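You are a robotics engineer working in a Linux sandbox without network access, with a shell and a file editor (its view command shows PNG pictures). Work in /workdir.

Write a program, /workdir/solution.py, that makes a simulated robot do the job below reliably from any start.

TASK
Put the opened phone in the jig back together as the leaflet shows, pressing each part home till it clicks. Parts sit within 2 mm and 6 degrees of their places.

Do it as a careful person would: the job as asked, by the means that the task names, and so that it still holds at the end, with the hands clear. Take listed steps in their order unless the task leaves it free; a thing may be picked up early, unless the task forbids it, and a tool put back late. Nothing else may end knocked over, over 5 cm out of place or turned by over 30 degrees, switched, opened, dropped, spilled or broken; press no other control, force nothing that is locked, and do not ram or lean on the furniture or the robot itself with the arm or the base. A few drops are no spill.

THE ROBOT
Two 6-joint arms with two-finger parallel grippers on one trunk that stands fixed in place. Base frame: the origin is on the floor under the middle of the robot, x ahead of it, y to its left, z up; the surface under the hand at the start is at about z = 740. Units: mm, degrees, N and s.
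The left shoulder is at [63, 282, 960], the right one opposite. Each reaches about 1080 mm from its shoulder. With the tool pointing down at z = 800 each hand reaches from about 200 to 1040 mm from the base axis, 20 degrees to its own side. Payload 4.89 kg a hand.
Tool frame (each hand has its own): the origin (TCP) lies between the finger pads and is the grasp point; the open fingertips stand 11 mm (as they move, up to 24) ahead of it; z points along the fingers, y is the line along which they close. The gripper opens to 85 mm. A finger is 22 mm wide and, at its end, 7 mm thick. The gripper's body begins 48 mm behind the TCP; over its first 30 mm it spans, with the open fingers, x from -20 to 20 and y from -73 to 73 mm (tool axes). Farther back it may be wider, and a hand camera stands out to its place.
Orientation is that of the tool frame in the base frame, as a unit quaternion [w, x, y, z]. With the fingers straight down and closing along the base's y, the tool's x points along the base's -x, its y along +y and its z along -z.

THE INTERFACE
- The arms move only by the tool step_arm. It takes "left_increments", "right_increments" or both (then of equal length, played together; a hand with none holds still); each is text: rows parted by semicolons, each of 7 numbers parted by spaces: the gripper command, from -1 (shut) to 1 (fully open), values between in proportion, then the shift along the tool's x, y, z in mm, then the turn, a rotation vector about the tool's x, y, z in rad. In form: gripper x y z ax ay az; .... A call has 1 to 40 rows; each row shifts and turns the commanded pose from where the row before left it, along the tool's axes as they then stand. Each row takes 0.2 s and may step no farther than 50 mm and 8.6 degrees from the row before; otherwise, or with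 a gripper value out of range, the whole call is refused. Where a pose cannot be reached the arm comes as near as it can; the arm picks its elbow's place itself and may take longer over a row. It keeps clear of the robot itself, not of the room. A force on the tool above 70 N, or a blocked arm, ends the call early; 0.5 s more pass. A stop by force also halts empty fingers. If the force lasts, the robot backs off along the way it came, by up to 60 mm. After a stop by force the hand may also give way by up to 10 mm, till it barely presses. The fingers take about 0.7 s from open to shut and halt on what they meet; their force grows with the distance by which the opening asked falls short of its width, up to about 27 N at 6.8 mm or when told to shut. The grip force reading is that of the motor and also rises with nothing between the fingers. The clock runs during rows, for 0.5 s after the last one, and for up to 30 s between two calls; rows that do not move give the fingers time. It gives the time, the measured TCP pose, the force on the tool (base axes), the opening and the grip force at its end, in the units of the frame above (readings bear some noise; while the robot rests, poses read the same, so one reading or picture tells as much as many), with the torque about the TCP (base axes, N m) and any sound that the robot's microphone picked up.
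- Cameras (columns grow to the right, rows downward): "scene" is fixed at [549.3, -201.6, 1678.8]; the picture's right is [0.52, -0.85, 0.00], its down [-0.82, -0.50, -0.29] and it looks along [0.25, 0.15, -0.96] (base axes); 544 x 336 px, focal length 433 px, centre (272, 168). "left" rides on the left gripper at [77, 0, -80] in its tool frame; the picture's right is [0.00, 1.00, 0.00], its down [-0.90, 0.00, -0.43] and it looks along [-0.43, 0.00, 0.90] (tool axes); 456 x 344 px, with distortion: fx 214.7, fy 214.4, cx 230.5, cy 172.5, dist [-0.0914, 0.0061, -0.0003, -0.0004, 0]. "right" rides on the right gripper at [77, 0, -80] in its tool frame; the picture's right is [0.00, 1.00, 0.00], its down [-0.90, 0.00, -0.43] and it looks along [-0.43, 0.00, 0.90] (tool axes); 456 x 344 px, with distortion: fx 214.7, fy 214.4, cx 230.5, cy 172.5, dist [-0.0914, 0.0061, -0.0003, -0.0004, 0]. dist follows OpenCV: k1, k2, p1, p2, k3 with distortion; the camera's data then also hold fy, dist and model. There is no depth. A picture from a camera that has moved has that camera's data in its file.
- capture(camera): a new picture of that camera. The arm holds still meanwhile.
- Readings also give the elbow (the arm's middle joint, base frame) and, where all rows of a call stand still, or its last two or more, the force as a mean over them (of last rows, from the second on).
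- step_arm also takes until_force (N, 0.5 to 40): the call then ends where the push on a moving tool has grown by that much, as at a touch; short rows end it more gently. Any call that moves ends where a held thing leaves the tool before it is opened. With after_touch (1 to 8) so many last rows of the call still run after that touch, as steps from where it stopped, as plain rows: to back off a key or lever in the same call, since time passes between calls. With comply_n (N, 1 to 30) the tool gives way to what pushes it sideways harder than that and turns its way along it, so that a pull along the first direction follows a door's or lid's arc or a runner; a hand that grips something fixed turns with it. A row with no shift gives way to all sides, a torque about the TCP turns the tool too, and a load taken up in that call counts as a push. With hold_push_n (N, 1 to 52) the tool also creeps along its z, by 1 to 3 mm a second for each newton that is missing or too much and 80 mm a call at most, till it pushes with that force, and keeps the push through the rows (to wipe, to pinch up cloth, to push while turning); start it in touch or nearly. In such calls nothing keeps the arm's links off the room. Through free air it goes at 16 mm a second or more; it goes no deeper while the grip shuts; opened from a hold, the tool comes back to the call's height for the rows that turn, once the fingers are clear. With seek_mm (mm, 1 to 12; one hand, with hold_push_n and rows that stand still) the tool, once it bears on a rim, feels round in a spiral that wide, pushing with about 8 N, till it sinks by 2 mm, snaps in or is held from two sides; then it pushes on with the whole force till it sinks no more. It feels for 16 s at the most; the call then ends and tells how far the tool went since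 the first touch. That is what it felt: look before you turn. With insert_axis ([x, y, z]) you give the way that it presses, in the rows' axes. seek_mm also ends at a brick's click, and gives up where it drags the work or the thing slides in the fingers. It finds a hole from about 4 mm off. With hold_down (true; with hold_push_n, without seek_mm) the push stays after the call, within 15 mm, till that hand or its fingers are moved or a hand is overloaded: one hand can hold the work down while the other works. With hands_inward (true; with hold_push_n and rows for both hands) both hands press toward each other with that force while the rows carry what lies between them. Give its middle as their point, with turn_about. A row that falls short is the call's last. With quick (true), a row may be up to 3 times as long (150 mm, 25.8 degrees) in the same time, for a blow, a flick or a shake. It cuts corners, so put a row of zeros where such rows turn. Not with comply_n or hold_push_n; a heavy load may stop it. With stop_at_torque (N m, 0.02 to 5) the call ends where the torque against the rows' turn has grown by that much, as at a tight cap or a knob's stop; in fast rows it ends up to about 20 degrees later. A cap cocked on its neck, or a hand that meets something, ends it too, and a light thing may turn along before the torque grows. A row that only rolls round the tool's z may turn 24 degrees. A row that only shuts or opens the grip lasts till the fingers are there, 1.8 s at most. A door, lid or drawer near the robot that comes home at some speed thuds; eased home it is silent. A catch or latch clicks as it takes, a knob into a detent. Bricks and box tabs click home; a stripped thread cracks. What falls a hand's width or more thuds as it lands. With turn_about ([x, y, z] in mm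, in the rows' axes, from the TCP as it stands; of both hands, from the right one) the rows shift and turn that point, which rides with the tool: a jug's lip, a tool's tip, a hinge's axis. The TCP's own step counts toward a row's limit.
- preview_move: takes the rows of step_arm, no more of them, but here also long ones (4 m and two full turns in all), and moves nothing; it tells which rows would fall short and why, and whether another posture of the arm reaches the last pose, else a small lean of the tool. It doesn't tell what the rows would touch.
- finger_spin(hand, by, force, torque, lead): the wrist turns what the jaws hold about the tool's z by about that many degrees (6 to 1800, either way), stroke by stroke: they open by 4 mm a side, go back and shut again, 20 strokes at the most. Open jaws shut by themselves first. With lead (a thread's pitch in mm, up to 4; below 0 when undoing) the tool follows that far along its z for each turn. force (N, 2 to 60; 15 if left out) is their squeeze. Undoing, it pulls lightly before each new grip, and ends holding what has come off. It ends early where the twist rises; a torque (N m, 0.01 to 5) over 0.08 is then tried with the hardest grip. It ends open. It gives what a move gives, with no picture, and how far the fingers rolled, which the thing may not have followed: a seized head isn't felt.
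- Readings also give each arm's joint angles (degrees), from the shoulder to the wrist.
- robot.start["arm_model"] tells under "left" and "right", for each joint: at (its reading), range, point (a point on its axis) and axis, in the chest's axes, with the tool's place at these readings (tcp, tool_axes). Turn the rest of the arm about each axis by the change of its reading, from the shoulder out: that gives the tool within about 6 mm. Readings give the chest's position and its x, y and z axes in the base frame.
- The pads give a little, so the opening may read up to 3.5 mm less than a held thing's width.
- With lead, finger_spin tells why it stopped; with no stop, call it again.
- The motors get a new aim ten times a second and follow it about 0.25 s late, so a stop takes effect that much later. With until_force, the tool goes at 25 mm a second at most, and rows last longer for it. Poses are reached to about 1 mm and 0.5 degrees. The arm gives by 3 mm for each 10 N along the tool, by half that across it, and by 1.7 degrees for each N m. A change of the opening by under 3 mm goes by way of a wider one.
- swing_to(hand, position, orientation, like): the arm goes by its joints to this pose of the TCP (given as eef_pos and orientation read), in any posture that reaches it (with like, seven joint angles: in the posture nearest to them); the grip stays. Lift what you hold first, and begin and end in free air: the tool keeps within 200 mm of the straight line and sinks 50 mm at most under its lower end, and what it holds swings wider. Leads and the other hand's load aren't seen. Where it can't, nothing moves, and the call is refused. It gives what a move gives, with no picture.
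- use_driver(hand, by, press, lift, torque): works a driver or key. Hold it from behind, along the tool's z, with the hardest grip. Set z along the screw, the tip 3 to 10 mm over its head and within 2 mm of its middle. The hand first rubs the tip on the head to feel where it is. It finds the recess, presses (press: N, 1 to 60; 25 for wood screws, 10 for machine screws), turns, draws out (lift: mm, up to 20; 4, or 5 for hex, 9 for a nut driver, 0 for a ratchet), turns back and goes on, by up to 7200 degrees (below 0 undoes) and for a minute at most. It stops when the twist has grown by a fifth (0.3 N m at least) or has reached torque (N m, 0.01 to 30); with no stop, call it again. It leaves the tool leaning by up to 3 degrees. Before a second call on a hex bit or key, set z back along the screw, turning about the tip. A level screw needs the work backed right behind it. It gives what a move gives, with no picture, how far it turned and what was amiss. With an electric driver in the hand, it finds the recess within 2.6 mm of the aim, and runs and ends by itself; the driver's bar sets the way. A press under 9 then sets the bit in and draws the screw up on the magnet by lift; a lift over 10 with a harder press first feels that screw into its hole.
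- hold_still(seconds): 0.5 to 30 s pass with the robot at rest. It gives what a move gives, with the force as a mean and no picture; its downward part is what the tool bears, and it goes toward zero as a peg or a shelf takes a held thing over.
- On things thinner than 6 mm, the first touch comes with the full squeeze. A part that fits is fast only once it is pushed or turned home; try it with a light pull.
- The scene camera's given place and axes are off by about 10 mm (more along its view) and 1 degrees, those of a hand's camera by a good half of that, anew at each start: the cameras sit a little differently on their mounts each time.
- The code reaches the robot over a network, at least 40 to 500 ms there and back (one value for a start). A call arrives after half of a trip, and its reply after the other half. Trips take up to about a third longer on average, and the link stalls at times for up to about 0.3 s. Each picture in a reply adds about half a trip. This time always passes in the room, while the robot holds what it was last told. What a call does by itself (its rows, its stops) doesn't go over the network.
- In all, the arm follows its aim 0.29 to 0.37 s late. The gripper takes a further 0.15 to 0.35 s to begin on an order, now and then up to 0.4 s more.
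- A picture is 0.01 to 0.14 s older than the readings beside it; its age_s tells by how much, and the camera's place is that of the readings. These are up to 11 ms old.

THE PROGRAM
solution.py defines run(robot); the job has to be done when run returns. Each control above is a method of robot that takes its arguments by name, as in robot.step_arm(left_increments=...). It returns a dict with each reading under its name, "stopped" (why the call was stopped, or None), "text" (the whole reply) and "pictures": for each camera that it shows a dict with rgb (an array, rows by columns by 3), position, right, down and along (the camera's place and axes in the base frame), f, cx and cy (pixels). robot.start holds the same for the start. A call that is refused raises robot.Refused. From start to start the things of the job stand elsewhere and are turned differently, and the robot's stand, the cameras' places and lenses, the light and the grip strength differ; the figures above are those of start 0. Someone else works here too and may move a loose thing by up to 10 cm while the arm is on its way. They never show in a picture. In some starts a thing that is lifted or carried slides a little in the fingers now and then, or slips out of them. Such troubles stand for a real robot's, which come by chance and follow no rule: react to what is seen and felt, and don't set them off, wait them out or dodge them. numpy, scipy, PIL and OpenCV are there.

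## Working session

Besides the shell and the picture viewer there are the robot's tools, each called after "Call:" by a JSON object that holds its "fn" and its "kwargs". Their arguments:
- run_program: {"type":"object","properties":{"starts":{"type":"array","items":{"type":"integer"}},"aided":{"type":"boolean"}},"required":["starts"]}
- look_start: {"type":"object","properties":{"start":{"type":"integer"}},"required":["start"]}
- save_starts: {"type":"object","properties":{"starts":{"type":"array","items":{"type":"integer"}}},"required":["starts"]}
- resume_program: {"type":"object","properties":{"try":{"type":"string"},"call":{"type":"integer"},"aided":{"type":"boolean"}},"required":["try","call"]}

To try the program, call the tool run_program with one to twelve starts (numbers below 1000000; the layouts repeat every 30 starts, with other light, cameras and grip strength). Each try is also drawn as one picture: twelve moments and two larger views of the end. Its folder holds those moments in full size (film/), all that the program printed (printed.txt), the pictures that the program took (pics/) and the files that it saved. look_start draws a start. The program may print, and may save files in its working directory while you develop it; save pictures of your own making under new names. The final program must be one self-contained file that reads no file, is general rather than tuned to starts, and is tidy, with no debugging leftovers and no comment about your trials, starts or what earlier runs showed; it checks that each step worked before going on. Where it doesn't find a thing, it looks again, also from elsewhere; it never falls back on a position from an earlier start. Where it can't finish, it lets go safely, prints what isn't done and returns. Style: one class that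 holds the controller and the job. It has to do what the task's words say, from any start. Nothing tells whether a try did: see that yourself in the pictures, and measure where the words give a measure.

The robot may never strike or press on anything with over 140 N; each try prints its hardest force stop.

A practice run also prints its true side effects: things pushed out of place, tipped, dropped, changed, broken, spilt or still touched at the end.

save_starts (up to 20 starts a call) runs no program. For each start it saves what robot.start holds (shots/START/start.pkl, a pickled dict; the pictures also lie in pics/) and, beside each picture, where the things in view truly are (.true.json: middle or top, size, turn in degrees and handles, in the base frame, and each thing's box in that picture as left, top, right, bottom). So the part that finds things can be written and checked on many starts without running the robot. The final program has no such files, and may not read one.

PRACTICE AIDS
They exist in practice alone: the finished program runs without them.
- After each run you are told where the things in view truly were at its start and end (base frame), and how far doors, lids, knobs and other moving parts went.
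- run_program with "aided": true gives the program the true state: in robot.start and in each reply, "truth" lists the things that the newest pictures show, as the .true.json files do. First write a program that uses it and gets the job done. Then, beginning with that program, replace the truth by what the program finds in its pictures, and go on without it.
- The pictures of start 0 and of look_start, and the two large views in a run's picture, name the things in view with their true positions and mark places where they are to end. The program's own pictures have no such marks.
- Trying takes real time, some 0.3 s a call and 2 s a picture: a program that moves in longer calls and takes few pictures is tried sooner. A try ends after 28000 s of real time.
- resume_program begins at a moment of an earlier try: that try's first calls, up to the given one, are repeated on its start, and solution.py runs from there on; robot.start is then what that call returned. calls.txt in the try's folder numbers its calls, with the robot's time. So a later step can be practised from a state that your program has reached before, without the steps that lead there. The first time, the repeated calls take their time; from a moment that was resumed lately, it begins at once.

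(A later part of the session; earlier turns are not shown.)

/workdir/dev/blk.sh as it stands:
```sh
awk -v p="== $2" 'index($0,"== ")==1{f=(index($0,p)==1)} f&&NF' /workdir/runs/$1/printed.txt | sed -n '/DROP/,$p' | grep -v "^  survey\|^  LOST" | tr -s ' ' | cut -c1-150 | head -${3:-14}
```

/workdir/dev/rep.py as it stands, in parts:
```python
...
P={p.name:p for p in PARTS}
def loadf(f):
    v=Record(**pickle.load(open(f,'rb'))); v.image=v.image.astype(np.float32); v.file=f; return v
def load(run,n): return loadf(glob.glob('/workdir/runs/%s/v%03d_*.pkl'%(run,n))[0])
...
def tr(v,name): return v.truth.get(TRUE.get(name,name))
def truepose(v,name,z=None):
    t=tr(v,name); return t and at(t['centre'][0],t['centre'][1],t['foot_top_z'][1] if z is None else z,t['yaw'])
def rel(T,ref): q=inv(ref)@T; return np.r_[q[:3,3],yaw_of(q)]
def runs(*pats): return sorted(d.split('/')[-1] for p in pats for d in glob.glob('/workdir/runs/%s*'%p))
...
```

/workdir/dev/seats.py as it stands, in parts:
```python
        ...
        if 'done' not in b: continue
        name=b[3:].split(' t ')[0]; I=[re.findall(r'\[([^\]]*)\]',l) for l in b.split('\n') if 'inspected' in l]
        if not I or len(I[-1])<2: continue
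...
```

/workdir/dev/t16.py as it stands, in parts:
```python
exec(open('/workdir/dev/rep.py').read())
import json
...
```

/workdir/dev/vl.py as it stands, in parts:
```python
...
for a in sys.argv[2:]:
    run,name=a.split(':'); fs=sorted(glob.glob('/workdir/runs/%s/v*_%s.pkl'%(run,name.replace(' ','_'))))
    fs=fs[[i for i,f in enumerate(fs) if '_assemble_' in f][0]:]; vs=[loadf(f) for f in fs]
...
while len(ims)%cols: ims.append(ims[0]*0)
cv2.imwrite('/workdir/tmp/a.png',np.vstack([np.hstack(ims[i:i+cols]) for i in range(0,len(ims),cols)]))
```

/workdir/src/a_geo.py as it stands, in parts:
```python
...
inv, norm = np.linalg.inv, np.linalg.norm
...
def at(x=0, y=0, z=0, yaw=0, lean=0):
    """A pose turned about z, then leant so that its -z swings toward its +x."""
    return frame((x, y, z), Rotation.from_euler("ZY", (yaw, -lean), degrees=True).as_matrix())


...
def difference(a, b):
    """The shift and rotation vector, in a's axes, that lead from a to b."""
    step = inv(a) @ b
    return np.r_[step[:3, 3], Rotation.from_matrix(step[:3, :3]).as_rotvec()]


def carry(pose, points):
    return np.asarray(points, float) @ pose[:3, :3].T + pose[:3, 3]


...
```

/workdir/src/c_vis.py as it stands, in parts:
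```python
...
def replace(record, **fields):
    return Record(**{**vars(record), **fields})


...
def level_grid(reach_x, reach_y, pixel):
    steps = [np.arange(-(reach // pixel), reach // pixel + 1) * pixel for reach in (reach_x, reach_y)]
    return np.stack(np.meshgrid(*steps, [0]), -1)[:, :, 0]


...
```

```bash
cd /workdir && cat > tmp/t.py <<'EOF'
import glob,re,numpy as np
for d in sorted(glob.glob('/workdir/runs/02[34578]*')):
    txt='\n'.join(l.rstrip() for l in open(d+'/printed.txt') if l.strip())
    for b in re.split(r'\n(?===)',txt)[1:]:
        if b.count('  slid ')<2: continue
        o=[]
        for l in b.split('\n')[1:]:
            w=l.split()[0]; N=[[float(x) for x in g.split()] for g in re.findall(r'\[([-\d\. e+]*)\]',l)]
            if w=='inspected': o.append('(%.1f,%.1f,%.0f t%s)'%(*N[0],(re.findall(r'tilt (\d+)',l) or ['?'])[0]))
            elif w=='slid': o.append('S')
            elif w=='pressed': o.append('P')
            elif w=='HEARD': o.append('*' if 'snap' in l else 'pop')
            elif w=='gripped': o.append(' G')
            elif w=='DROP': o.append(' drop')
        print(d[14:].replace('start',''),b[3:].split(' t ')[0],''.join(o)[:260])
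EOF
python3 tmp/t.py
```

```text
024_1 battery  G drop G G(-0.7,1.9,0 t19)PPPS(-0.8,1.9,0 t19)PPPS(-0.4,1.9,0 t19)PPPS(-0.1,2.5,-3 t19)
024_27 camera cover  G drop Gpop G(3.4,-0.6,-4 t20)S(0.2,0.0,-3 t21)PPPS(0.7,2.5,5 t1)S(1.3,3.1,3 t2)S G G(-0.1,0.2,0 t0)*P(0.2,0.2,0 t0)PPPPPPPPPPPPPP
024_28 port board  G drop(-0.1,-0.4,8 t0)S(-0.3,-0.8,5 t3)*S(0.5,0.1,0 t0)(0.4,0.3,1 t0)
024_5 main board  G drop G(-1.2,-0.1,1 t2)PPS(-0.2,-0.5,-0 t2)PPS(-0.4,-0.6,-1 t2)PPS(-0.1,-0.3,-1 t2)PPS G(-1.0,0.8,1 t2)PPS(-0.1,0.4,0 t1)PPS(-0.3,-0.3,-1 t2)PPS(-0.6,0.1,-1 t2)PPS G(-1.2,0.3,-1 t1)PPS(-0.7,-1.2,-1 t1)PPS(-0.0,0.3,-0 t1)PPS(-0.4,-1.1,-1 t1)PPS G(-0.8,-0.1,-1
027_1 coin motor  drop G G(3.9,-0.9,-0 t90)S(3.4,3.0,-0 t90)S(-3.0,0.6,0 t90)S(-1.2,1.9,0 t90) G(3.4,4.0,-0 t90)S(3.4,2.3,-0 t90)PS(-2.8,1.2,-0 t90)PS(3.5,2.0,-0 t90)S G G(2.8,2.4,-0 t90)S(3.5,1.9,-0 t90)S(0.1,0.8,-0 t90)PS(-0.4,0.6,-0 t90)PS G
027_1 loudspeaker  drop G G G G G G G(-0.5,-0.1,0 t2)PPPS(-0.1,0.7,1 t2)PPPS(0.5,0.7,0 t2)PPPS(0.6,-0.0,-0 t2)PPPS G(-0.6,0.1,1 t2)PPPS(0.4,0.6,2 t2)PPPS(-0.1,-0.4,1 t2)PPPS(0.6,0.7,0 t2)PPPS(-0.2,-0.1,1 t2)PPPS(0.2,0.2,1 t2)PPPS(-0.8,0.2,2 t2)PPPS(0.6,0.2,0 t2)PPPS
028_10 camera cover  G drop(3.4,-4.2,3 t0)S(1.5,-3.0,2 t4)S(0.5,-2.9,0 t4)S(0.6,-2.2,1 t1)*Spop(0.7,-2.2,1 t1)PPPPPPPPPPPPPP
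028_13 loudspeaker  G drop(-5.6,-0.0,9 t6)S(-3.8,0.5,7 t5)S(-2.9,0.2,6 t5)S(-2.2,-0.4,5 t4)*S(-0.5,-0.0,3 t1)
```

```bash
cd /workdir && blk(){ awk -v p="== $2" 'index($0,"== ")==1{f=(index($0,p)==1)} f&&NF' runs/$1/printed.txt | grep -v "^  survey\|^  LOST" | tr -s ' ' | cut -c1-150 | head -${3:-14}; }; blk 028_start6 "large can" 24; blk 028_start7 "large can" 60 | tail -42; blk 028_start10 "small can" 40 | tail -26
```

```text
== large can t 4171.2 v 997
 measured m0.41 q0.53 tilt 10 g0 [209.59 59.22 -0.49 -2.18] true [-370.61 -175.66 3.86] tilt 6 z [-2. 2.]
 examined m1.25 L0.13 tilt 0 [209.84 56.71 0.44 -0.32] true [-378.78 -163.09 1.42] tilt 6 z [-2. 2.]
 measured m0.63 q0.98 tilt 6 g4 [-169.41 -104.16 1.86 0.6 ] true [-0.22 -0.12 0.49] tilt 6 z [-2. 2.]
 gripped right 22 yaw 44 lean 0 [-0.37 0.3 0.14] op 18.3 0.1 true [6.4 0.14 0.31] tilt 68 z [-8. 13.]
 MISSED at [-169.99 -102.02 29.07 88.79] 18.3 0.0
 true [-163.48 -103.57 -0.89] tilt 66 z [-8. 13.]
 examined m0.76 L0.15 tilt 6 [-167.07 -101.42 -7.09 -91.24] true [ 2.29 2.66 90.35] tilt 66 z [-8. 13.]
 changed 1.78 [-220.5 -93. -10. ]
 changed 1.74 [-150. -84. -10.]
 changed 1.36 [-151.5 -114. -10. ]
 examined m0.77 L-0.03 tilt 2 [-227.24 -88.52 0.46 89.04] true [-14.07 -63.98 -89.93] tilt 66 z [-8. 13.]
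 examined m0.95 L-1.00 tilt 2 [-227.24 -88.52 0.46 89.04] true [-14.07 -63.98 -89.93] tilt 66 z [-8. 13.]
 examined m0.55 L-0.04 tilt 3 [-161.44 -80.07 -7.81 88.48] true [-23.99 1.07 -89.38] tilt 66 z [-8. 13.]
 examined m0.75 L-0.03 tilt 14 [-163.82 -119.96 -6.87 -0.49] true [-0.52 18.02 -1.84] tilt 66 z [-8. 13.]
 examined m1.27 L0.13 tilt 0 [209.91 56.75 0.61 -1.09] true [-370.28 -167.39 0.2 ] tilt 66 z [-8. 13.]
 examined m0.86 L-0.02 tilt 4 [ 186.56 -115.42 4.78 90. ] true [ 12.44 349.71 -90.89] tilt 66 z [-8. 13.]
 examined m0.79 L-0.02 tilt 16 [-243.67 -3.65 3.77 -0.65] true [ 81.84 -94.7 0.06] tilt 66 z [-8. 13.]
 examined m1.24 L0.12 tilt 2 [209.92 57.07 0.7 -0.55] true [-371.71 -164.17 -0.31] tilt 66 z [-8. 13.]
 examined m0.74 L-0.06 tilt 3 [-78.44 34.78 -2.94 -89.52] true [137.73 -86.21 88.62] tilt 66 z [-8. 13.]
 examined m0.82 L-0.14 tilt 3 [ 37.78 -18.63 0.04 89.76] true [-85.7 200.83 -90.65] tilt 66 z [-8. 13.]
 stirring 1 [-220.92 -93.49 23.37 159.76] f [-0.3, 0.0, 0.3] 
 stirred 1 [-221.69 -95.54 23.37 159.76] f [-1.2, -0.9, 0.7] 
 examined m0.79 L-0.02 tilt 5 [-226.99 -88.64 0.31 90.29] true [-15. -63.08 -91.18] tilt 66 z [-8. 13.]
 examined m0.75 L-0.06 tilt 12 [-78.79 30.96 -1.51 89.47] true [-116.02 98.14 -95.38] tilt 180 z [-8. -6.]
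 examined m0.97 L-0.08 tilt 12 [-178.94 -84.74 -6.59 173. ] true [ 0.11 0.33 -178.36] tilt 180 z [-8. -6.]
 examined m1.17 L-1.00 tilt 14 [-178.93 -84.75 -6.74 173.4 ] true [ 0.09 0.31 -179.35] tilt 180 z [-8. -6.]
 blocked large can [ 7.33 -2.09 11.69]
 MISSED at [-175.29 -91.92 37.41 173.47] 23.6 0.3
 true [-179.03 -84.92 -6.03] tilt 180 z [-8. -6.]
 examined m1.11 L-0.05 tilt 9 [-178.83 -84.54 -7.78 173.99] true [ 0.2 0.33 179.41] tilt 180 z [-8. -6.]
 changed 0.69 [ 13.5 102. -10. ]
 changed 0.50 [-22.5 -21. -3. ]
 changed 0.43 [-51. 49.5 -10. ]
 examined m0.47 L0.03 tilt 19 [ 24.83 106.41 10.81 -4.41] true [-187.19 -200.96 -1.2 ] tilt 180 z [-8. -6.]
 examined m0.58 L-1.00 tilt 19 [ 24.83 106.41 10.81 -4.41] true [-187.19 -200.96 -1.2 ] tilt 180 z [-8. -6.]
 examined m1.18 L0.15 tilt 1 [ -22.11 -16.09 6.31 -179.73] true [156.95 68.06 173.7 ] tilt 180 z [-8. -6.]
 examined m0.76 L0.03 tilt 7 [-47.62 37.06 -2.37 177.94] true [126.92 125.07 176.01] tilt 180 z [-8. -6.]
 examined m1.29 L0.14 tilt 6 [244.65 123.42 -0.17 -1.47] true [-417.11 -218.66 -4.32] tilt 180 z [-8. -6.]
 examined m1.04 L0.01 tilt 2 [-178.81 -84.97 -7.82 173.83] true [ 0.21 -0.02 -179.88] tilt 180 z [-8. -6.]
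 examined m0.85 L-0.03 tilt 3 [223.43 -49.01 5.27 90.31] true [-33.91 402.76 -96.33] tilt 180 z [-8. -6.]
 examined m1.17 L-0.07 tilt 7 [-179.05 -84.49 -7.1 174. ] true [ -0.07 0.45 179.83] tilt 180 z [-8. -6.]
 examined m1.30 L0.15 tilt 7 [244.41 123.31 0.26 -0.82] true [-420.08 -213.71 -5.13] tilt 180 z [-8. -6.]
 examined m0.78 L-0.06 tilt 11 [-78.62 30.89 -1.76 89.72] true [-115.74 99.01 -95.64] tilt 180 z [-8. -6.]
 stirring 1 [ 13.6 101.32 28.41 144.38] f [-0.9, 0.4, 0.6] 
 stirred 1 [ 8.5 94.96 31.31 144.38] f [0.1, -0.7, 0.4] 
 examined m0.45 L-0.03 tilt 10 [ 26.91 106.72 5.98 174.98] true [185.72 208.5 179.83] tilt 180 z [-8. -6.]
 changed 0.58 [-24. -9. -10.]
 changed 0.55 [ 12. 100.5 -10. ]
 changed 0.41 [ 42. 103.5 -10. ]
 examined m1.01 L0.13 tilt 19 [-22.95 -15.55 5.98 -2.26] true [-155.88 -70.65 -6.84] tilt 180 z [-8. -6.]
 examined m1.22 L-1.00 tilt 18 [-22.93 -15.58 5.88 -2.03] true [-155.9 -70.44 -6.86] tilt 180 z [-8. -6.]
 gripped right 18.0 yaw 133 lean 32 [ 0.37 -0.95 0.95] op 14.8 1.2 true [-156.25 -70.94 -7.15] tilt 180 z [-8. -6.]
 MISSED at [-24.64 -11.52 35.41 178.32] 14.7 0.1
 true [-179.03 -84.92 -6.03] tilt 180 z [-8. -6.]
 examined m1.14 L0.10 tilt 18 [ -22.04 -16.33 5.56 -179.37] true [157.25 59.44 173.26] tilt 180 z [-8. -6.]
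 changed 0.63 [-25.5 -25.5 4. ]
 changed 0.46 [ 4.5 30. -10. ]
 changed 0.45 [-25.5 1.5 -10. ]
 examined m1.13 L0.16 tilt 2 [-22.21 -17.28 6.79 179.67] true [155.79 68.52 174.31] tilt 180 z [-8. -6.]
 examined m1.37 L-1.00 tilt 2 [-22.21 -17.26 6.77 179.71] true [155.86 68.44 174.27] tilt 180 z [-8. -6.]
 gripped right 22.0 yaw 45 lean 32 [-0.08 0.24 0.01] op 18.5 0.0 true [-155.12 -68.77 -5.63] tilt 180 z [-8. -6.]
 MISSED at [-21.53 -21.99 35.71 89.58] 18.5 0.0
 true [-179.03 -84.92 -6.03] tilt 180 z [-8. -6.]
 examined m1.10 L0.13 tilt 12 [-22.34 -16.59 4.89 -1.08] true [-156.42 -67.4 -5.58] tilt 180 z [-8. -6.]
 changed 0.35 [ 3. 24. 4.]
 examined m1.12 L0.02 tilt 4 [ 340.54 -47.25 8.47 -179.87] true [ 468.22 -36.07 -168.95] tilt 50 z [-8. 4.]
 measured m0.50 q0.39 tilt 25 g5 [339.18 -5.41 9.82 90.7 ] true [ -2.91 467.18 -78.53] tilt 50 z [-8. 4.]
 examined m0.96 L-0.28 tilt 5 [ 340.14 -5.81 8.8 -179.9 ] true [ 466.52 5.46 -168.71] tilt 50 z [-8. 4.]
 measured m0.32 q0.36 tilt 7 g0 [-49.14 -39.51 4.42 140.84] true [ 78.23 28.61 -129.95] tilt 50 z [-8. 4.]
 examined m0.79 L0.15 tilt 19 [-50.08 -41.08 3.82 3.44] true [-75.94 33.04 9.85] tilt 50 z [-8. 4.]
 examined m0.90 L0.50 tilt 48 [-127.14 -12.83 -1.36 -169.8 ] true [ -0.25 0. -179.38] tilt 50 z [-8. 4.]
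 examined m1.14 L-1.00 tilt 50 [-126.99 -12.91 -1.17 -169.68] true [ -0.35 -0.1 179.99] tilt 50 z [-8. 4.]
 MISSED at [-110.9 -12.41 44. 3.56] 84.8 0.2
 true [-127.8 -12.95 11.14] tilt 50 z [-8. 4.]
 measured m0.21 q0.32 tilt 25 g0 [-129.11 -9.16 -11.56 -3.03] true [-2.56 -3.85 13.21] tilt 50 z [-8. 4.]
 examined m1.01 L0.74 tilt 50 [-126.81 -12.82 -1.5 -170.03] true [ 0.03 -0.05 -179.15] tilt 50 z [-8. 4.]
 MISSED at [-104.82 -11.55 42. 3.2 ] 84.8 0.1
 true [-127.8 -12.95 11.14] tilt 50 z [-8. 4.]
 measured m0.22 q0.23 tilt 3 g3 [-131.99 -8.44 -25.85 -172.51] true [ -2.33 4.64 -176.4 ] tilt 50 z [-8. 4.]
 examined m0.96 L0.82 tilt 52 [-126.74 -12.77 -1.33 -170.02] true [ -0.09 0. -179.7 ] tilt 50 z [-8. 4.]
 stirring 2 [-126.95 -12.66 26.8 42.62] f [0.5, -0.7, 0.7] 
 stirred 2 [-122.7 -17.18 25.5 42.62] f [0.4, 0.8, 3.5] 
 measured m0.27 q0.63 tilt 30 g0 [-126.58 -10.09 -10.39 -168.21] true [ 3.33 3.85 -179.81] tilt 40 z [-8. 2.]
 examined m1.19 L0.74 tilt 40 [-125.27 -13.41 -1.7 11.6 ] true [ 0.68 -0.14 -0.2 ] tilt 40 z [-8. 2.]
 blocked small can [ 2.34 -0.73 5.53]
 MISSED at [-107.45 -8.09 27.1 101.59] 18.8 0.0
 true [-125.68 -13.65 11.14] tilt 40 z [-8. 2.]
 examined m1.24 L0.73 tilt 41 [-125.44 -13.5 -1.94 10.7 ] true [ 0.69 -0.13 -0.44] tilt 40 z [-8. 2.]
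 MISSED at [-102.98 -11.83 41.2 2.69] 85.1 0.0
 true [-125.68 -13.65 11.14] tilt 40 z [-8. 2.]
 examined m1.20 L0.77 tilt 41 [-125.41 -13.48 -1.8 11.29] true [ 0.77 -0.12 -0.31] tilt 40 z [-8. 2.]
```

```bash
cd /workdir && blk(){ awk -v p="== $2" 'index($0,"== ")==1{f=(index($0,p)==1)} f&&NF' runs/$1/printed.txt | grep -v "^  survey\|^  LOST" | tr -s ' ' | cut -c1-150 | head -${3:-14}; }; blk 028_start13 "small can" 56 | tail -42; sh dev/blk.sh 028_start12 "port board" 44 | grep -v changed; sh dev/blk.sh 028_start4 "port board" 60 | grep -v changed | tail -30
```

```text
 examined m1.03 L0.06 tilt 8 [ 340.89 -48.52 8.8 -178.01] true [481.58 -47.66 -51.91] tilt 180 z [-8. -6.]
 measured m0.50 q0.42 tilt 21 g5 [338.66 -6.48 10.04 89.62] true [-13.18 487.76 38.91] tilt 180 z [-8. -6.]
 examined m0.96 L0.13 tilt 2 [341.8 -7.03 7.72 -90.88] true [ 17.56 -490.69 -139.11] tilt 180 z [-8. -6.]
 measured m0.36 q0.29 tilt 3 g5 [343.1 -32.01 7.43 90.18] true [ 16.41 491.91 39.87] tilt 180 z [-8. -6.]
 examined m0.81 L0.09 tilt 27 [342.32 -26.06 7.12 90.27] true [ 51.95 453.25 38.42] tilt 180 z [-8. -6.]
 examined m0.82 L-0.11 tilt 11 [-148.91 -16.64 -8.37 -47.61] true [ 0.5 -0.12 178.63] tilt 180 z [-8. -6.]
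 examined m1.10 L-1.00 tilt 23 [-149.74 -17.54 -5.54 -45.33] true [ -0.41 0.64 178.81] tilt 180 z [-8. -6.]
 blocked small can [5.95 0.52 7.62]
 MISSED at [-157.5 -17.25 33.27 134.78] 17.5 0.0
 true [-148.87 -17.11 130. ] tilt 180 z [-8. -6.]
 examined m1.00 L-0.19 tilt 11 [-149.61 -17.46 -4.71 129.26] true [ 0.07 -0.36 1.64] tilt 180 z [-8. -6.]
 changed 0.69 [-27. -25.5 4. ]
 changed 0.64 [-43.5 16.5 4. ]
 changed 0.59 [360. 165. -10.]
 examined m1.00 L0.11 tilt 7 [ -27.32 -12.99 2.51 -178.76] true [121.18 0.4 -51.3 ] tilt 180 z [-8. -6.]
 examined m1.32 L-1.00 tilt 8 [-27.62 -13. 2.58 -1.3 ] true [-121.59 -5.73 130.99] tilt 180 z [-8. -6.]
 gripped right 13.0 yaw 44 lean 32 [1.88 1.25 2.16] op 9.4 1.6 true [-120.15 -5.16 130.76] tilt 180 z [-8. -6.]
 MISSED at [-29.87 -14.78 34.37 89.43] 9.1 0.0
 true [-148.87 -17.11 130. ] tilt 180 z [-8. -6.]
 examined m0.98 L0.15 tilt 2 [-26.69 -13.1 2.63 -0.31] true [-122.47 -4.6 130.32] tilt 180 z [-8. -6.]
 changed 0.80 [-27. -15. -10.]
 changed 0.78 [-13.5 76.5 -10. ]
 changed 0.75 [-12. 58.5 4. ]
 examined m0.83 L0.25 tilt 1 [-26.11 -15.4 7.55 -0.29] true [-122.48 -2.17 130.3 ] tilt 180 z [-8. -6.]
 examined m1.31 L-1.00 tilt 7 [-26.83 -13.12 2.87 -1.35] true [-122.35 -6.11 131.25] tilt 180 z [-8. -6.]
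 stirring 2 [-27.04 -13.09 26.47 35.13] f [-0.2, 0.0, 0.0] 
 stirred 2 [-23.43 -17.82 26.57 35.13] f [-0.4, 0.6, -0.4] 
 examined m0.96 L0.17 tilt 4 [-26.53 -13.29 2.67 179.78] true [122.63 4.88 -49.74] tilt 180 z [-8. -6.]
 changed 1.14 [-24. -25.5 4. ]
 changed 0.73 [-28.5 -10.5 -10. ]
 changed 0.57 [ -7.5 76.5 -10. ]
 examined m0.98 L0.24 tilt 11 [-23.13 -12.87 0.82 -0.55] true [-125.51 -6.42 131.03] tilt 180 z [-8. -6.]
 examined m1.29 L-1.00 tilt 5 [-26.48 -13.07 2.27 2.02] true [-121.77 0.85 128.04] tilt 180 z [-8. -6.]
 gripped right 11.0 yaw -43 lean 32 [2.79 1.87 1.61] op 6.7 2.8 true [-121.6 -0.82 127.85] tilt 180 z [-8. -6.]
 MISSED at [-27.81 -12.59 33.17 2.06] 6.2 0.1
 true [-148.87 -17.11 130. ] tilt 180 z [-8. -6.]
 examined m0.93 L0.22 tilt 6 [-23.19 -12.78 1.23 -0.81] true [-125.82 -6.54 131.02] tilt 180 z [-8. -6.]
 changed 1.01 [-22.5 -25.5 4. ]
 changed 0.76 [-16.5 78. -10. ]
 changed 0.70 [-30. -12. -10.]
 examined m0.95 L0.18 tilt 2 [-26.7 -18.61 2.55 -2.14] true [-122.38 -2.93 132.14] tilt 180 z [-8. -6.]
 examined m1.35 L-1.00 tilt 4 [ -26.75 -13.06 2.57 -179.24] true [122.53 2.09 -50.78] tilt 180 z [-8. -6.]
 DROP 1
 true [ 206.06 8.77 -164.96] tilt 174 z [-10. -3.]
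 examined m1.27 L0.05 tilt 7 [ 206.39 8.67 -5.53 -165.23] true [ 0.21 -0.01 -0.06] tilt 174 z [-10. -3.]
 examined m1.65 L-1.00 tilt 7 [206.36 8.67 -5.54 14.74] true [ -0.2 0.01 -179.96] tilt 174 z [-10. -3.]
 blocked port board [ 3.79 -0.81 5.72]
 MISSED at [210.1 1.77 31.59 104.94] 20.3 0.0
 true [ 206.06 8.77 -165.96] tilt 174 z [-10. -3.]
 examined m1.23 L0.11 tilt 6 [206.22 8.55 -5.47 14.1 ] true [ -0.06 0.08 179.78] tilt 174 z [-10. -3.]
 examined m1.22 L0.10 tilt 6 [206.32 8.62 -5.33 14.03] true [ -0.14 0.03 179.76] tilt 174 z [-10. -3.]
 examined m1.61 L-1.00 tilt 6 [206.33 8.62 -5.32 13.95] true [ -0.16 0.04 179.85] tilt 174 z [-10. -3.]
 gripped right 38.0 yaw -31 lean 32 [ 2.66 -0.32 2.76] op 34.6 1.9 true [ 0.7 0.98 -178.77] tilt 176 z [-10. -4.]
 MISSED at [205.08 6.36 25.39 13.58] 33.7 0.1
 true [ 206.06 10.18 -164.96] tilt 174 z [-10. -3.]
 examined m1.24 L0.12 tilt 6 [206.34 9.73 -5.5 14.55] true [ -0.12 0.35 -179.62] tilt 174 z [-10. -3.]
 examined m1.24 L0.16 tilt 7 [206.17 9.75 -5.36 14.71] true [ 0.06 0.26 -179.89] tilt 174 z [-10. -3.]
 examined m1.62 L-1.00 tilt 7 [206.2 9.76 -5.36 14.62] true [ 0.04 0.26 -179.83] tilt 174 z [-10. -3.]
 stirring 3 [207.19 9.9 19.09 90.22] f [0.3, 0.5, 1.0] 
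 stirred 3 [205.29 9.26 18.89 90.32] f [-0.4, 0.4, 1.9] 
 examined m1.17 L0.10 tilt 8 [ 201.9 9.75 -5.58 -168.42] true [-0.19 -0.36 0.05] tilt 171 z [-10. -3.]
 examined m1.15 L0.13 tilt 7 [ 201.89 9.8 -5.69 -168.6 ] true [-0.16 -0.32 0.3 ] tilt 171 z [-10. -3.]
 examined m1.48 L-1.00 tilt 8 [201.92 9.8 -5.63 11.45] true [ 0.17 0.32 -179.8 ] tilt 171 z [-10. -3.]
 gripped right 38.0 yaw -34 lean 32 [ 2.55 -0.31 1.74] op 36.9 4.9 true [ -1.07 0.16 173.58] tilt 175 z [-9. -2.]
 STOPPED stopped in row 3 (right hand): the held thing left the tool; the commanded pose is now the measured one
 MISSED at [203.45 9.12 20.59 11.25] 33.9 0.1
 true [ 201.11 12.3 -171.96] tilt 172 z [-10. -3.]
 examined m1.09 L-0.01 tilt 5 [ 200.39 12.07 -5.63 -172.08] true [0.08 0.6 0.22] tilt 174 z [-10. -3.]
 examined m1.12 L-0.06 tilt 5 [ 200.44 12.03 -5.34 -171.96] true [ 0.06 0.58 -0.11] tilt 174 z [-10. -3.]
 examined m1.42 L-1.00 tilt 6 [ 200.42 12. -5.23 -171.9 ] true [ 0.02 0.57 -0.24] tilt 174 z [-10. -3.]
 gripped right 38.0 yaw -37 lean 32 [ 2.4 -0.83 2.5 ] op 34.6 1.0 true [-1.14 -3.8 1.16] tilt 179 z [-8. -5.]
 gripped right 14.0 yaw 37 lean 32 [ 2.26 -1.02 1.44] op 10.5 1.9 true [13.82 -8.22 -1.77] tilt 40 z [-8. 3.]
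 MISSED at [175.6 33.28 31.9 81.85] 10.0 0.1
 true [194.34 25.73 -9.97] tilt 50 z [-8. 5.]
 examined m0.96 L0.03 tilt 6 [180.23 37.17 2.18 -9.09] true [15.38 -9.34 -0.53] tilt 50 z [-8. 5.]
 examined m1.09 L0.68 tilt 49 [193.94 26.06 -2.3 -9.67] true [ 0.07 -0.27 0.03] tilt 50 z [-8. 5.]
 stirring 3 [194.41 26.5 23.6 91.59] f [0.5, -0.8, 0.0] 
 stirred 3 [186.56 27.14 25.3 91.59] f [0.7, -1.1, 2.6] 
 examined m1.68 L0.76 tilt 1 [191.41 26.61 -7.09 -10.24] true [0.02 0.54 0.26] tilt 0 z [-8. -5.]
 blocked port board [ 2.71 -0.19 7.41]
 MISSED at [189.89 27.92 28.5 169.85] 43.9 0.0
 true [191.51 27.14 -9.97] tilt 0 z [-8. -5.]
 examined m1.68 L0.76 tilt 0 [191.43 26.75 -7.07 -10.32] true [0.01 0.39 0.34] tilt 0 z [-8. -5.]
 blocked port board [ 3.32 1.06 10.33]
 MISSED at [190.52 27.56 34.3 79.64] 19.4 0.0
 true [191.51 27.14 -9.97] tilt 0 z [-8. -5.]
 examined m1.67 L0.77 tilt 1 [191.34 26.7 -7.22 -10.24] true [0.12 0.46 0.26] tilt 0 z [-8. -5.]
 stirring 6 [190.52 26.15 23.8 121.95] f [0.1, 0.3, 0.2] 
 stirred 6 [179.21 19.35 23.8 121.95] f [-0.4, -0.7, -0.2] 
 examined m1.67 L0.75 tilt 1 [191.55 26.66 -7.04 -10.33] true [-0.11 0.46 0.35] tilt 0 z [-8. -5.]
 blocked port board [1.99 0.21 7.71]
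 MISSED at [189.96 26.71 29.6 169.58] 44.1 0.1
 true [191.51 27.14 -9.97] tilt 0 z [-8. -5.]
 examined m1.65 L0.77 tilt 1 [191.46 26.67 -6.98 -10.38] true [-0.01 0.46 0.41] tilt 0 z [-8. -5.]
 blocked port board [ 3.21 -0.34 10.48]
 MISSED at [191.51 28.41 34.7 79.64] 19.8 0.1
 true [191.51 27.14 -9.97] tilt 0 z [-8. -5.]
 examined m1.67 L0.77 tilt 1 [191.54 26.79 -7.15 -10.26] true [-0.07 0.34 0.29] tilt 0 z [-8. -5.]
 stirring 9 [192.29 26.64 23.7 -28.3 ] f [-0.2, 0.6, 0.4] 
 stirred 9 [186.29 16.53 23.8 -28.3 ] f [2.3, 0.8, 2.0] 
 GAVE UP the port board did not click home
```

```bash
cd /workdir && cat > tmp/t.py <<'EOF'
exec(open('/workdir/dev/rep.py').read())
rows=[]
for run,name,k in (('028_start6','large can',3),('028_start13','small can',1)):
    fs=sorted(glob.glob('/workdir/runs/%s/v*_%s.pkl'%(run,name.replace(' ','_'))))
    i=[i for i,f in enumerate(fs) if '_changed_places_' in f][0]
    b=[f for f in fs[:i] if '_remember_' in f][-4:]
    for k in ((3,) if k==3 else (1,2)):
        A,B=loadf(b[k]),loadf(fs[i+k]); print(b[k][-40:],fs[i+k][-40:],difference(A.camera,B.camera)*[1,1,1,57,57,57],A.opening,B.opening)
        rows.append(np.hstack([A.image,B.image,np.clip(128+2*(B.image-A.image),0,255)]))
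cv2.imwrite('/workdir/tmp/a.png',np.vstack(rows)[...,::-1].astype(np.uint8))
EOF
python3 tmp/t.py
```

```text
/028_start6/v1011_remember_large_can.pkl tart6/v1023_changed_places_large_can.pkl [ 0.83  0.49 -1.09 -0.02  0.04 -0.2 ] 85.2 85.2
/028_start13/v179_remember_small_can.pkl tart13/v198_changed_places_small_can.pkl [ 0.67  0.94  2.77 -0.15 -0.03  0.04] 85.5 84.9
/028_start13/v180_remember_small_can.pkl tart13/v199_changed_places_small_can.pkl [-1.48 -0.98  0.2   0.17  0.24 -0.35] 85.5 84.9
```

View /workdir/tmp/a.png

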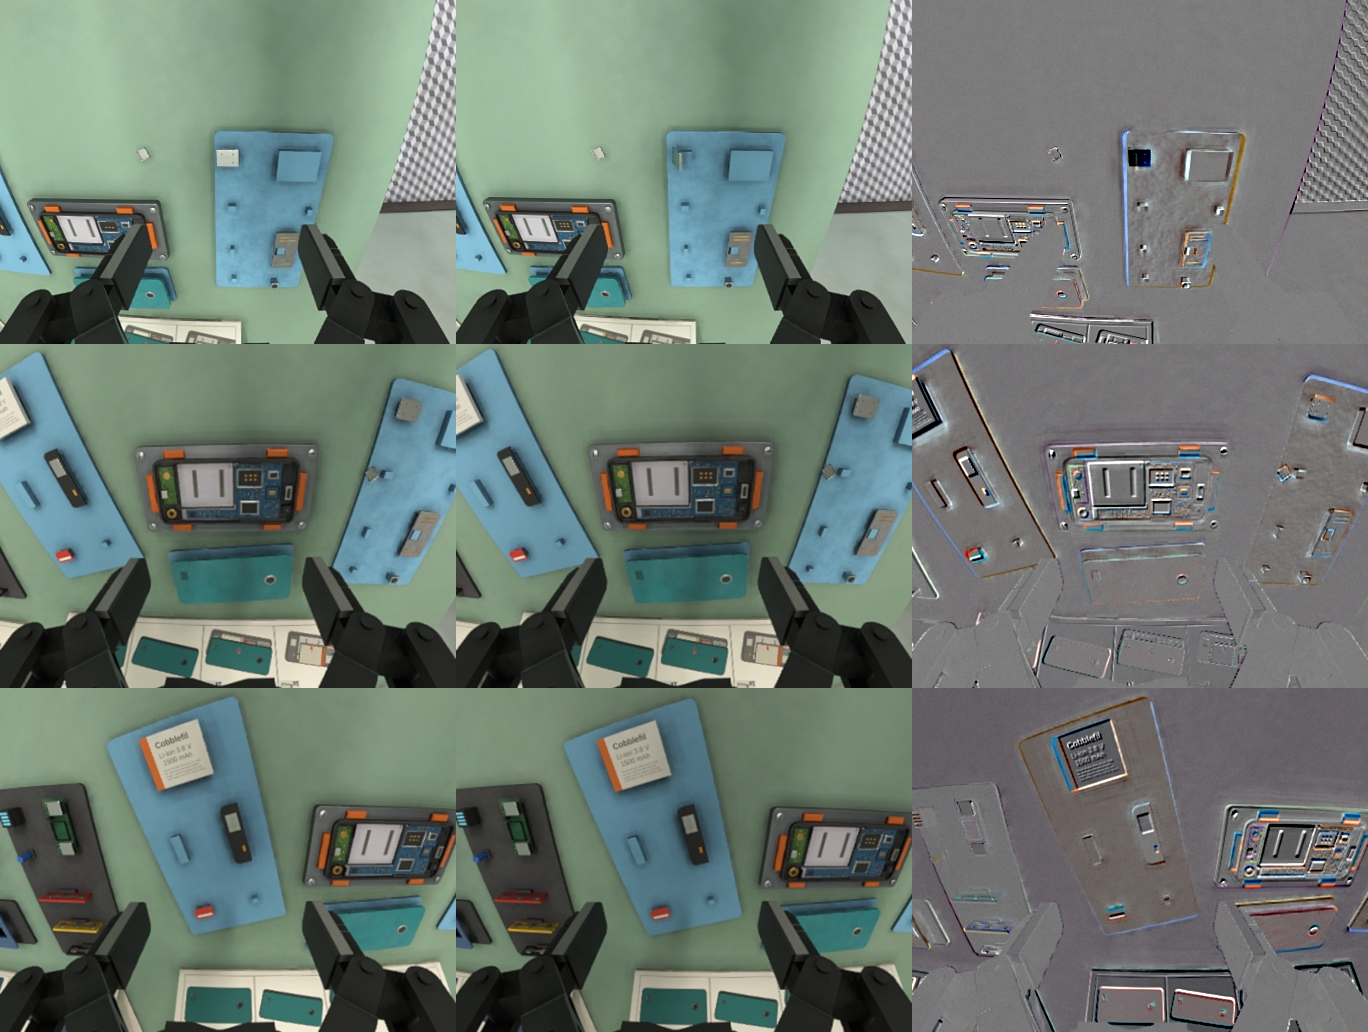

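```bash
cd /workdir && cat > tmp/t.py <<'EOF'
exec(open('/workdir/dev/rep.py').read())
import collections
out=collections.defaultdict(lambda:[[],[]])
for r in runs('027','028'):
    txt='\n'.join(l.rstrip() for l in open('/workdir/runs/%s/printed.txt'%r) if l.strip())
    for b in re.split(r'\n(?===)',txt)[1:]:
        name=b[3:].split(' t ')[0]; last=None; ls=b.split('\n')
        fs=sorted(glob.glob('/workdir/runs/%s/v*_changed_places_%s.pkl'%(r,name.replace(' ','_'))))
        ch=[l for l in ls if l.startswith('  changed')]
        for k in range(min(len(ch)//3,len(fs)//4,3)):
            vs=[loadf(f) for f in fs[4*k:4*k+4]]; T=[rel(truepose(v,name),v.handset) for v in vs if tr(v,name)]
            if not T: continue
            for l in ch[3*k:3*k+3]:
                s=float(l.split()[1]); p=np.array([float(x) for x in re.findall(r'\[([^\]]*)\]',l)[0].split()])
                out[name][int(norm(p[:2]-T[0][:2])<1.2*P[name].radius+8)].append(s)
for k,(f,t) in out.items(): print(k,'\n  true',np.sort(t),'\n  false',np.sort(f)[::-1][:10])
EOF
python3 tmp/t.py
```

```text
small camera 
  true [1.12 1.3  1.37 1.77 1.78 1.99 2.01 2.04 2.25 2.97 3.32] 
  false [1.28 0.79 0.79 0.76]
coin motor 
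  true [1.58 1.83 1.95 2.   2.   2.99] 
  false [3.94 3.94 3.03 3.03 1.25 1.23 1.23 1.16 1.05 0.96]
main board 
  true [0.18 0.2  0.21 0.23 0.24 0.26 0.38 0.78 1.36 1.46 1.48 1.6  1.62 1.63 1.63 1.7  1.71 1.77 1.78 1.82 1.84 1.87 1.9  2.1  2.12 2.23] 
  false [0.59 0.43 0.33 0.32 0.31 0.31 0.3  0.29 0.28 0.27]
small can 
  true [0.68 0.9  0.99 1.18 1.24 1.25 1.4  1.51 3.07 3.1  3.23 3.3  3.34 3.37 3.39 3.42 3.7  3.72] 
  false [1.21 1.21 1.14 0.92 0.84 0.8  0.79 0.78 0.77 0.76]
loudspeaker 
  true [0.93 1.6  1.61 1.72 1.84 1.87 1.88 1.9  1.92 2.02 2.03 2.05 2.05 2.06 2.07 2.1  2.26 2.27 2.32 2.38 3.11] 
  false [0.53 0.52 0.52 0.52 0.5  0.49 0.48 0.47 0.46 0.45]
port board 
  true [0.29 0.34 0.44 1.15 1.53 1.6  1.62 1.74 1.76 1.79 1.83 1.84 1.96 2.03 2.1  2.11 2.13 2.17 2.37 2.54 2.59] 
  false [0.87 0.68 0.63 0.58 0.58 0.55 0.55 0.55 0.54 0.52]
camera cover 
  true [0.45 1.85 1.99 2.07 2.08 2.1  2.1  2.16 2.17 2.19 2.29 2.44 2.48] 
  false [0.51 0.46 0.43 0.4  0.36 0.36 0.35 0.32 0.31 0.3 ]
back cover 
  true [1.08 1.21 1.22 1.52 1.57 2.22 2.39 2.63 2.76 2.77 2.99] 
  false [0.5  0.49 0.49 0.44 0.43 0.4  0.4  0.37 0.37 0.36]
large camera 
  true [1.76 2.91] 
  false [1.]
battery 
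  true [2.17 2.31 2.51 2.58 2.69 2.71 2.74] 
  false [0.84 0.77 0.77 0.74 0.73 0.7  0.65 0.63 0.47 0.46]
earpiece 
  true [1.21 2.58] 
  false [0.61]
large can 
  true [1.28 1.34 1.36 1.74] 
  false [1.83 1.78 1.74 1.73 1.65 0.69 0.63 0.58 0.55 0.5 ]
```

```bash
cd /workdir && ls shots | head -40 | tr '\n' ' '; cat > tmp/t.py <<'EOF'
exec(open('/workdir/dev/rep.py').read())
H=at(742.5,-49.65,740,-45); ims=[]
for s in (0,3,6,9,13,17,21,25,28):
    st=pickle.load(open('/workdir/shots/%d/start.pkl'%s,'rb')); d=st['pictures']['scene']
    g=level_grid(450,360,2)[::-1]; p=carry(H,g)-d['position']
    u=d['cx']+d['f']*(p@d['right'])/(p@d['along']); v=d['cy']+d['f']*(p@d['down'])/(p@d['along'])
    im=cv2.remap(d['rgb'],u.astype(np.float32),v.astype(np.float32),cv2.INTER_LINEAR)[...,::-1].copy()
    for x in range(-400,401,100):
        for y in range(-300,301,100): cv2.circle(im,(225+x//2,180-y//2),2,(0,0,255),-1)
    ims.append(im)
cv2.imwrite('/workdir/tmp/a.png',np.vstack([np.hstack(ims[i:i+3]) for i in (0,3,6)]))
EOF
python3 tmp/t.py
```

```text
0 1 10 11 12 13 14 15 16 17 18 19 2 20 21 22 23 24 25 26 27 28 29 3 4 5 6 7 8 9 
```

View /workdir/tmp/a.png

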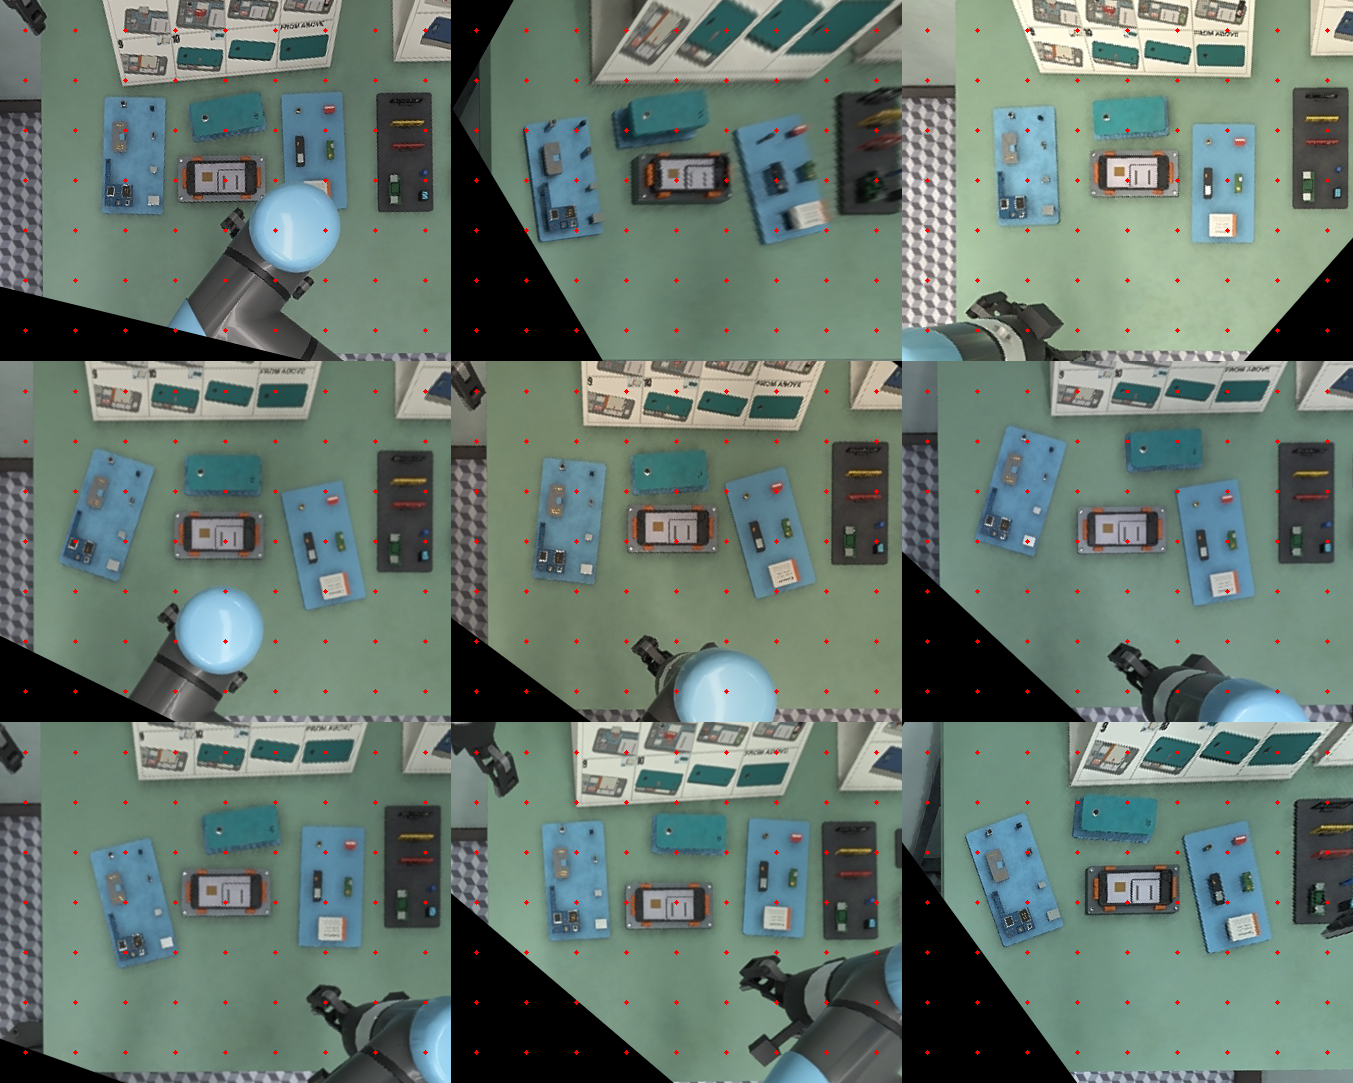

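```bash
cd /workdir && grep -n "def stir" -A22 tmp/src_026/d_job.py; cp -r src tmp/src_028; python3 dev/sum3.py 025 2>/dev/null | cut -c1-200 | head -70
```

```text
/workdir/runs/025_start7                                                                                 ~~~~~^^
  File "solution.py", line 969, in run
    self.hand='left'; self.park(); self.hand='right'; self.find_handset(); self.calibrate()
                                                                           ~~~~~~~~~~~~~~^^
  File "solution.py", line 569, in calibrate
    raise RuntimeError(f"the {self.hand} camera did not show the handset well")
RuntimeError: the right camera did not show the handset well
end
large can
  10 (?)
  11 
  12 (?)
  17 (?)
  2  (?)
  3  (?)
  4  (?)
  6  
  9  (?)
earpiece
  10 (?)
  11 
  12 (?)
  17 (?)
  2  (?)
  3  (?)
  4  (?)
  6  (?)
  9  
camera cover
  10 (?)
  11 (?)
  12 (?)
  17 (?)
  2  (?)
  3  (?)
  4  (?)
  6  (?)
  9  (?)
battery
  10 
  11 (?)
  12 (?)
  17 (?)
  2  (?)
  3  (?)
  4  
  6  
  9  (?)
coin motor
  10 (?)
  11 (?)
  12 (?)
  17 
  2  (?)
  3  (?)
  4  (?)
  6  (?)
  9  (?)
main board
  10 (?)
  11 (?)
  12 (?)
  17 (?)
  2  (?)
  3  (?)
  4  (?)
  6  (?)
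  9  (?)
sim card
  10 (?)
```

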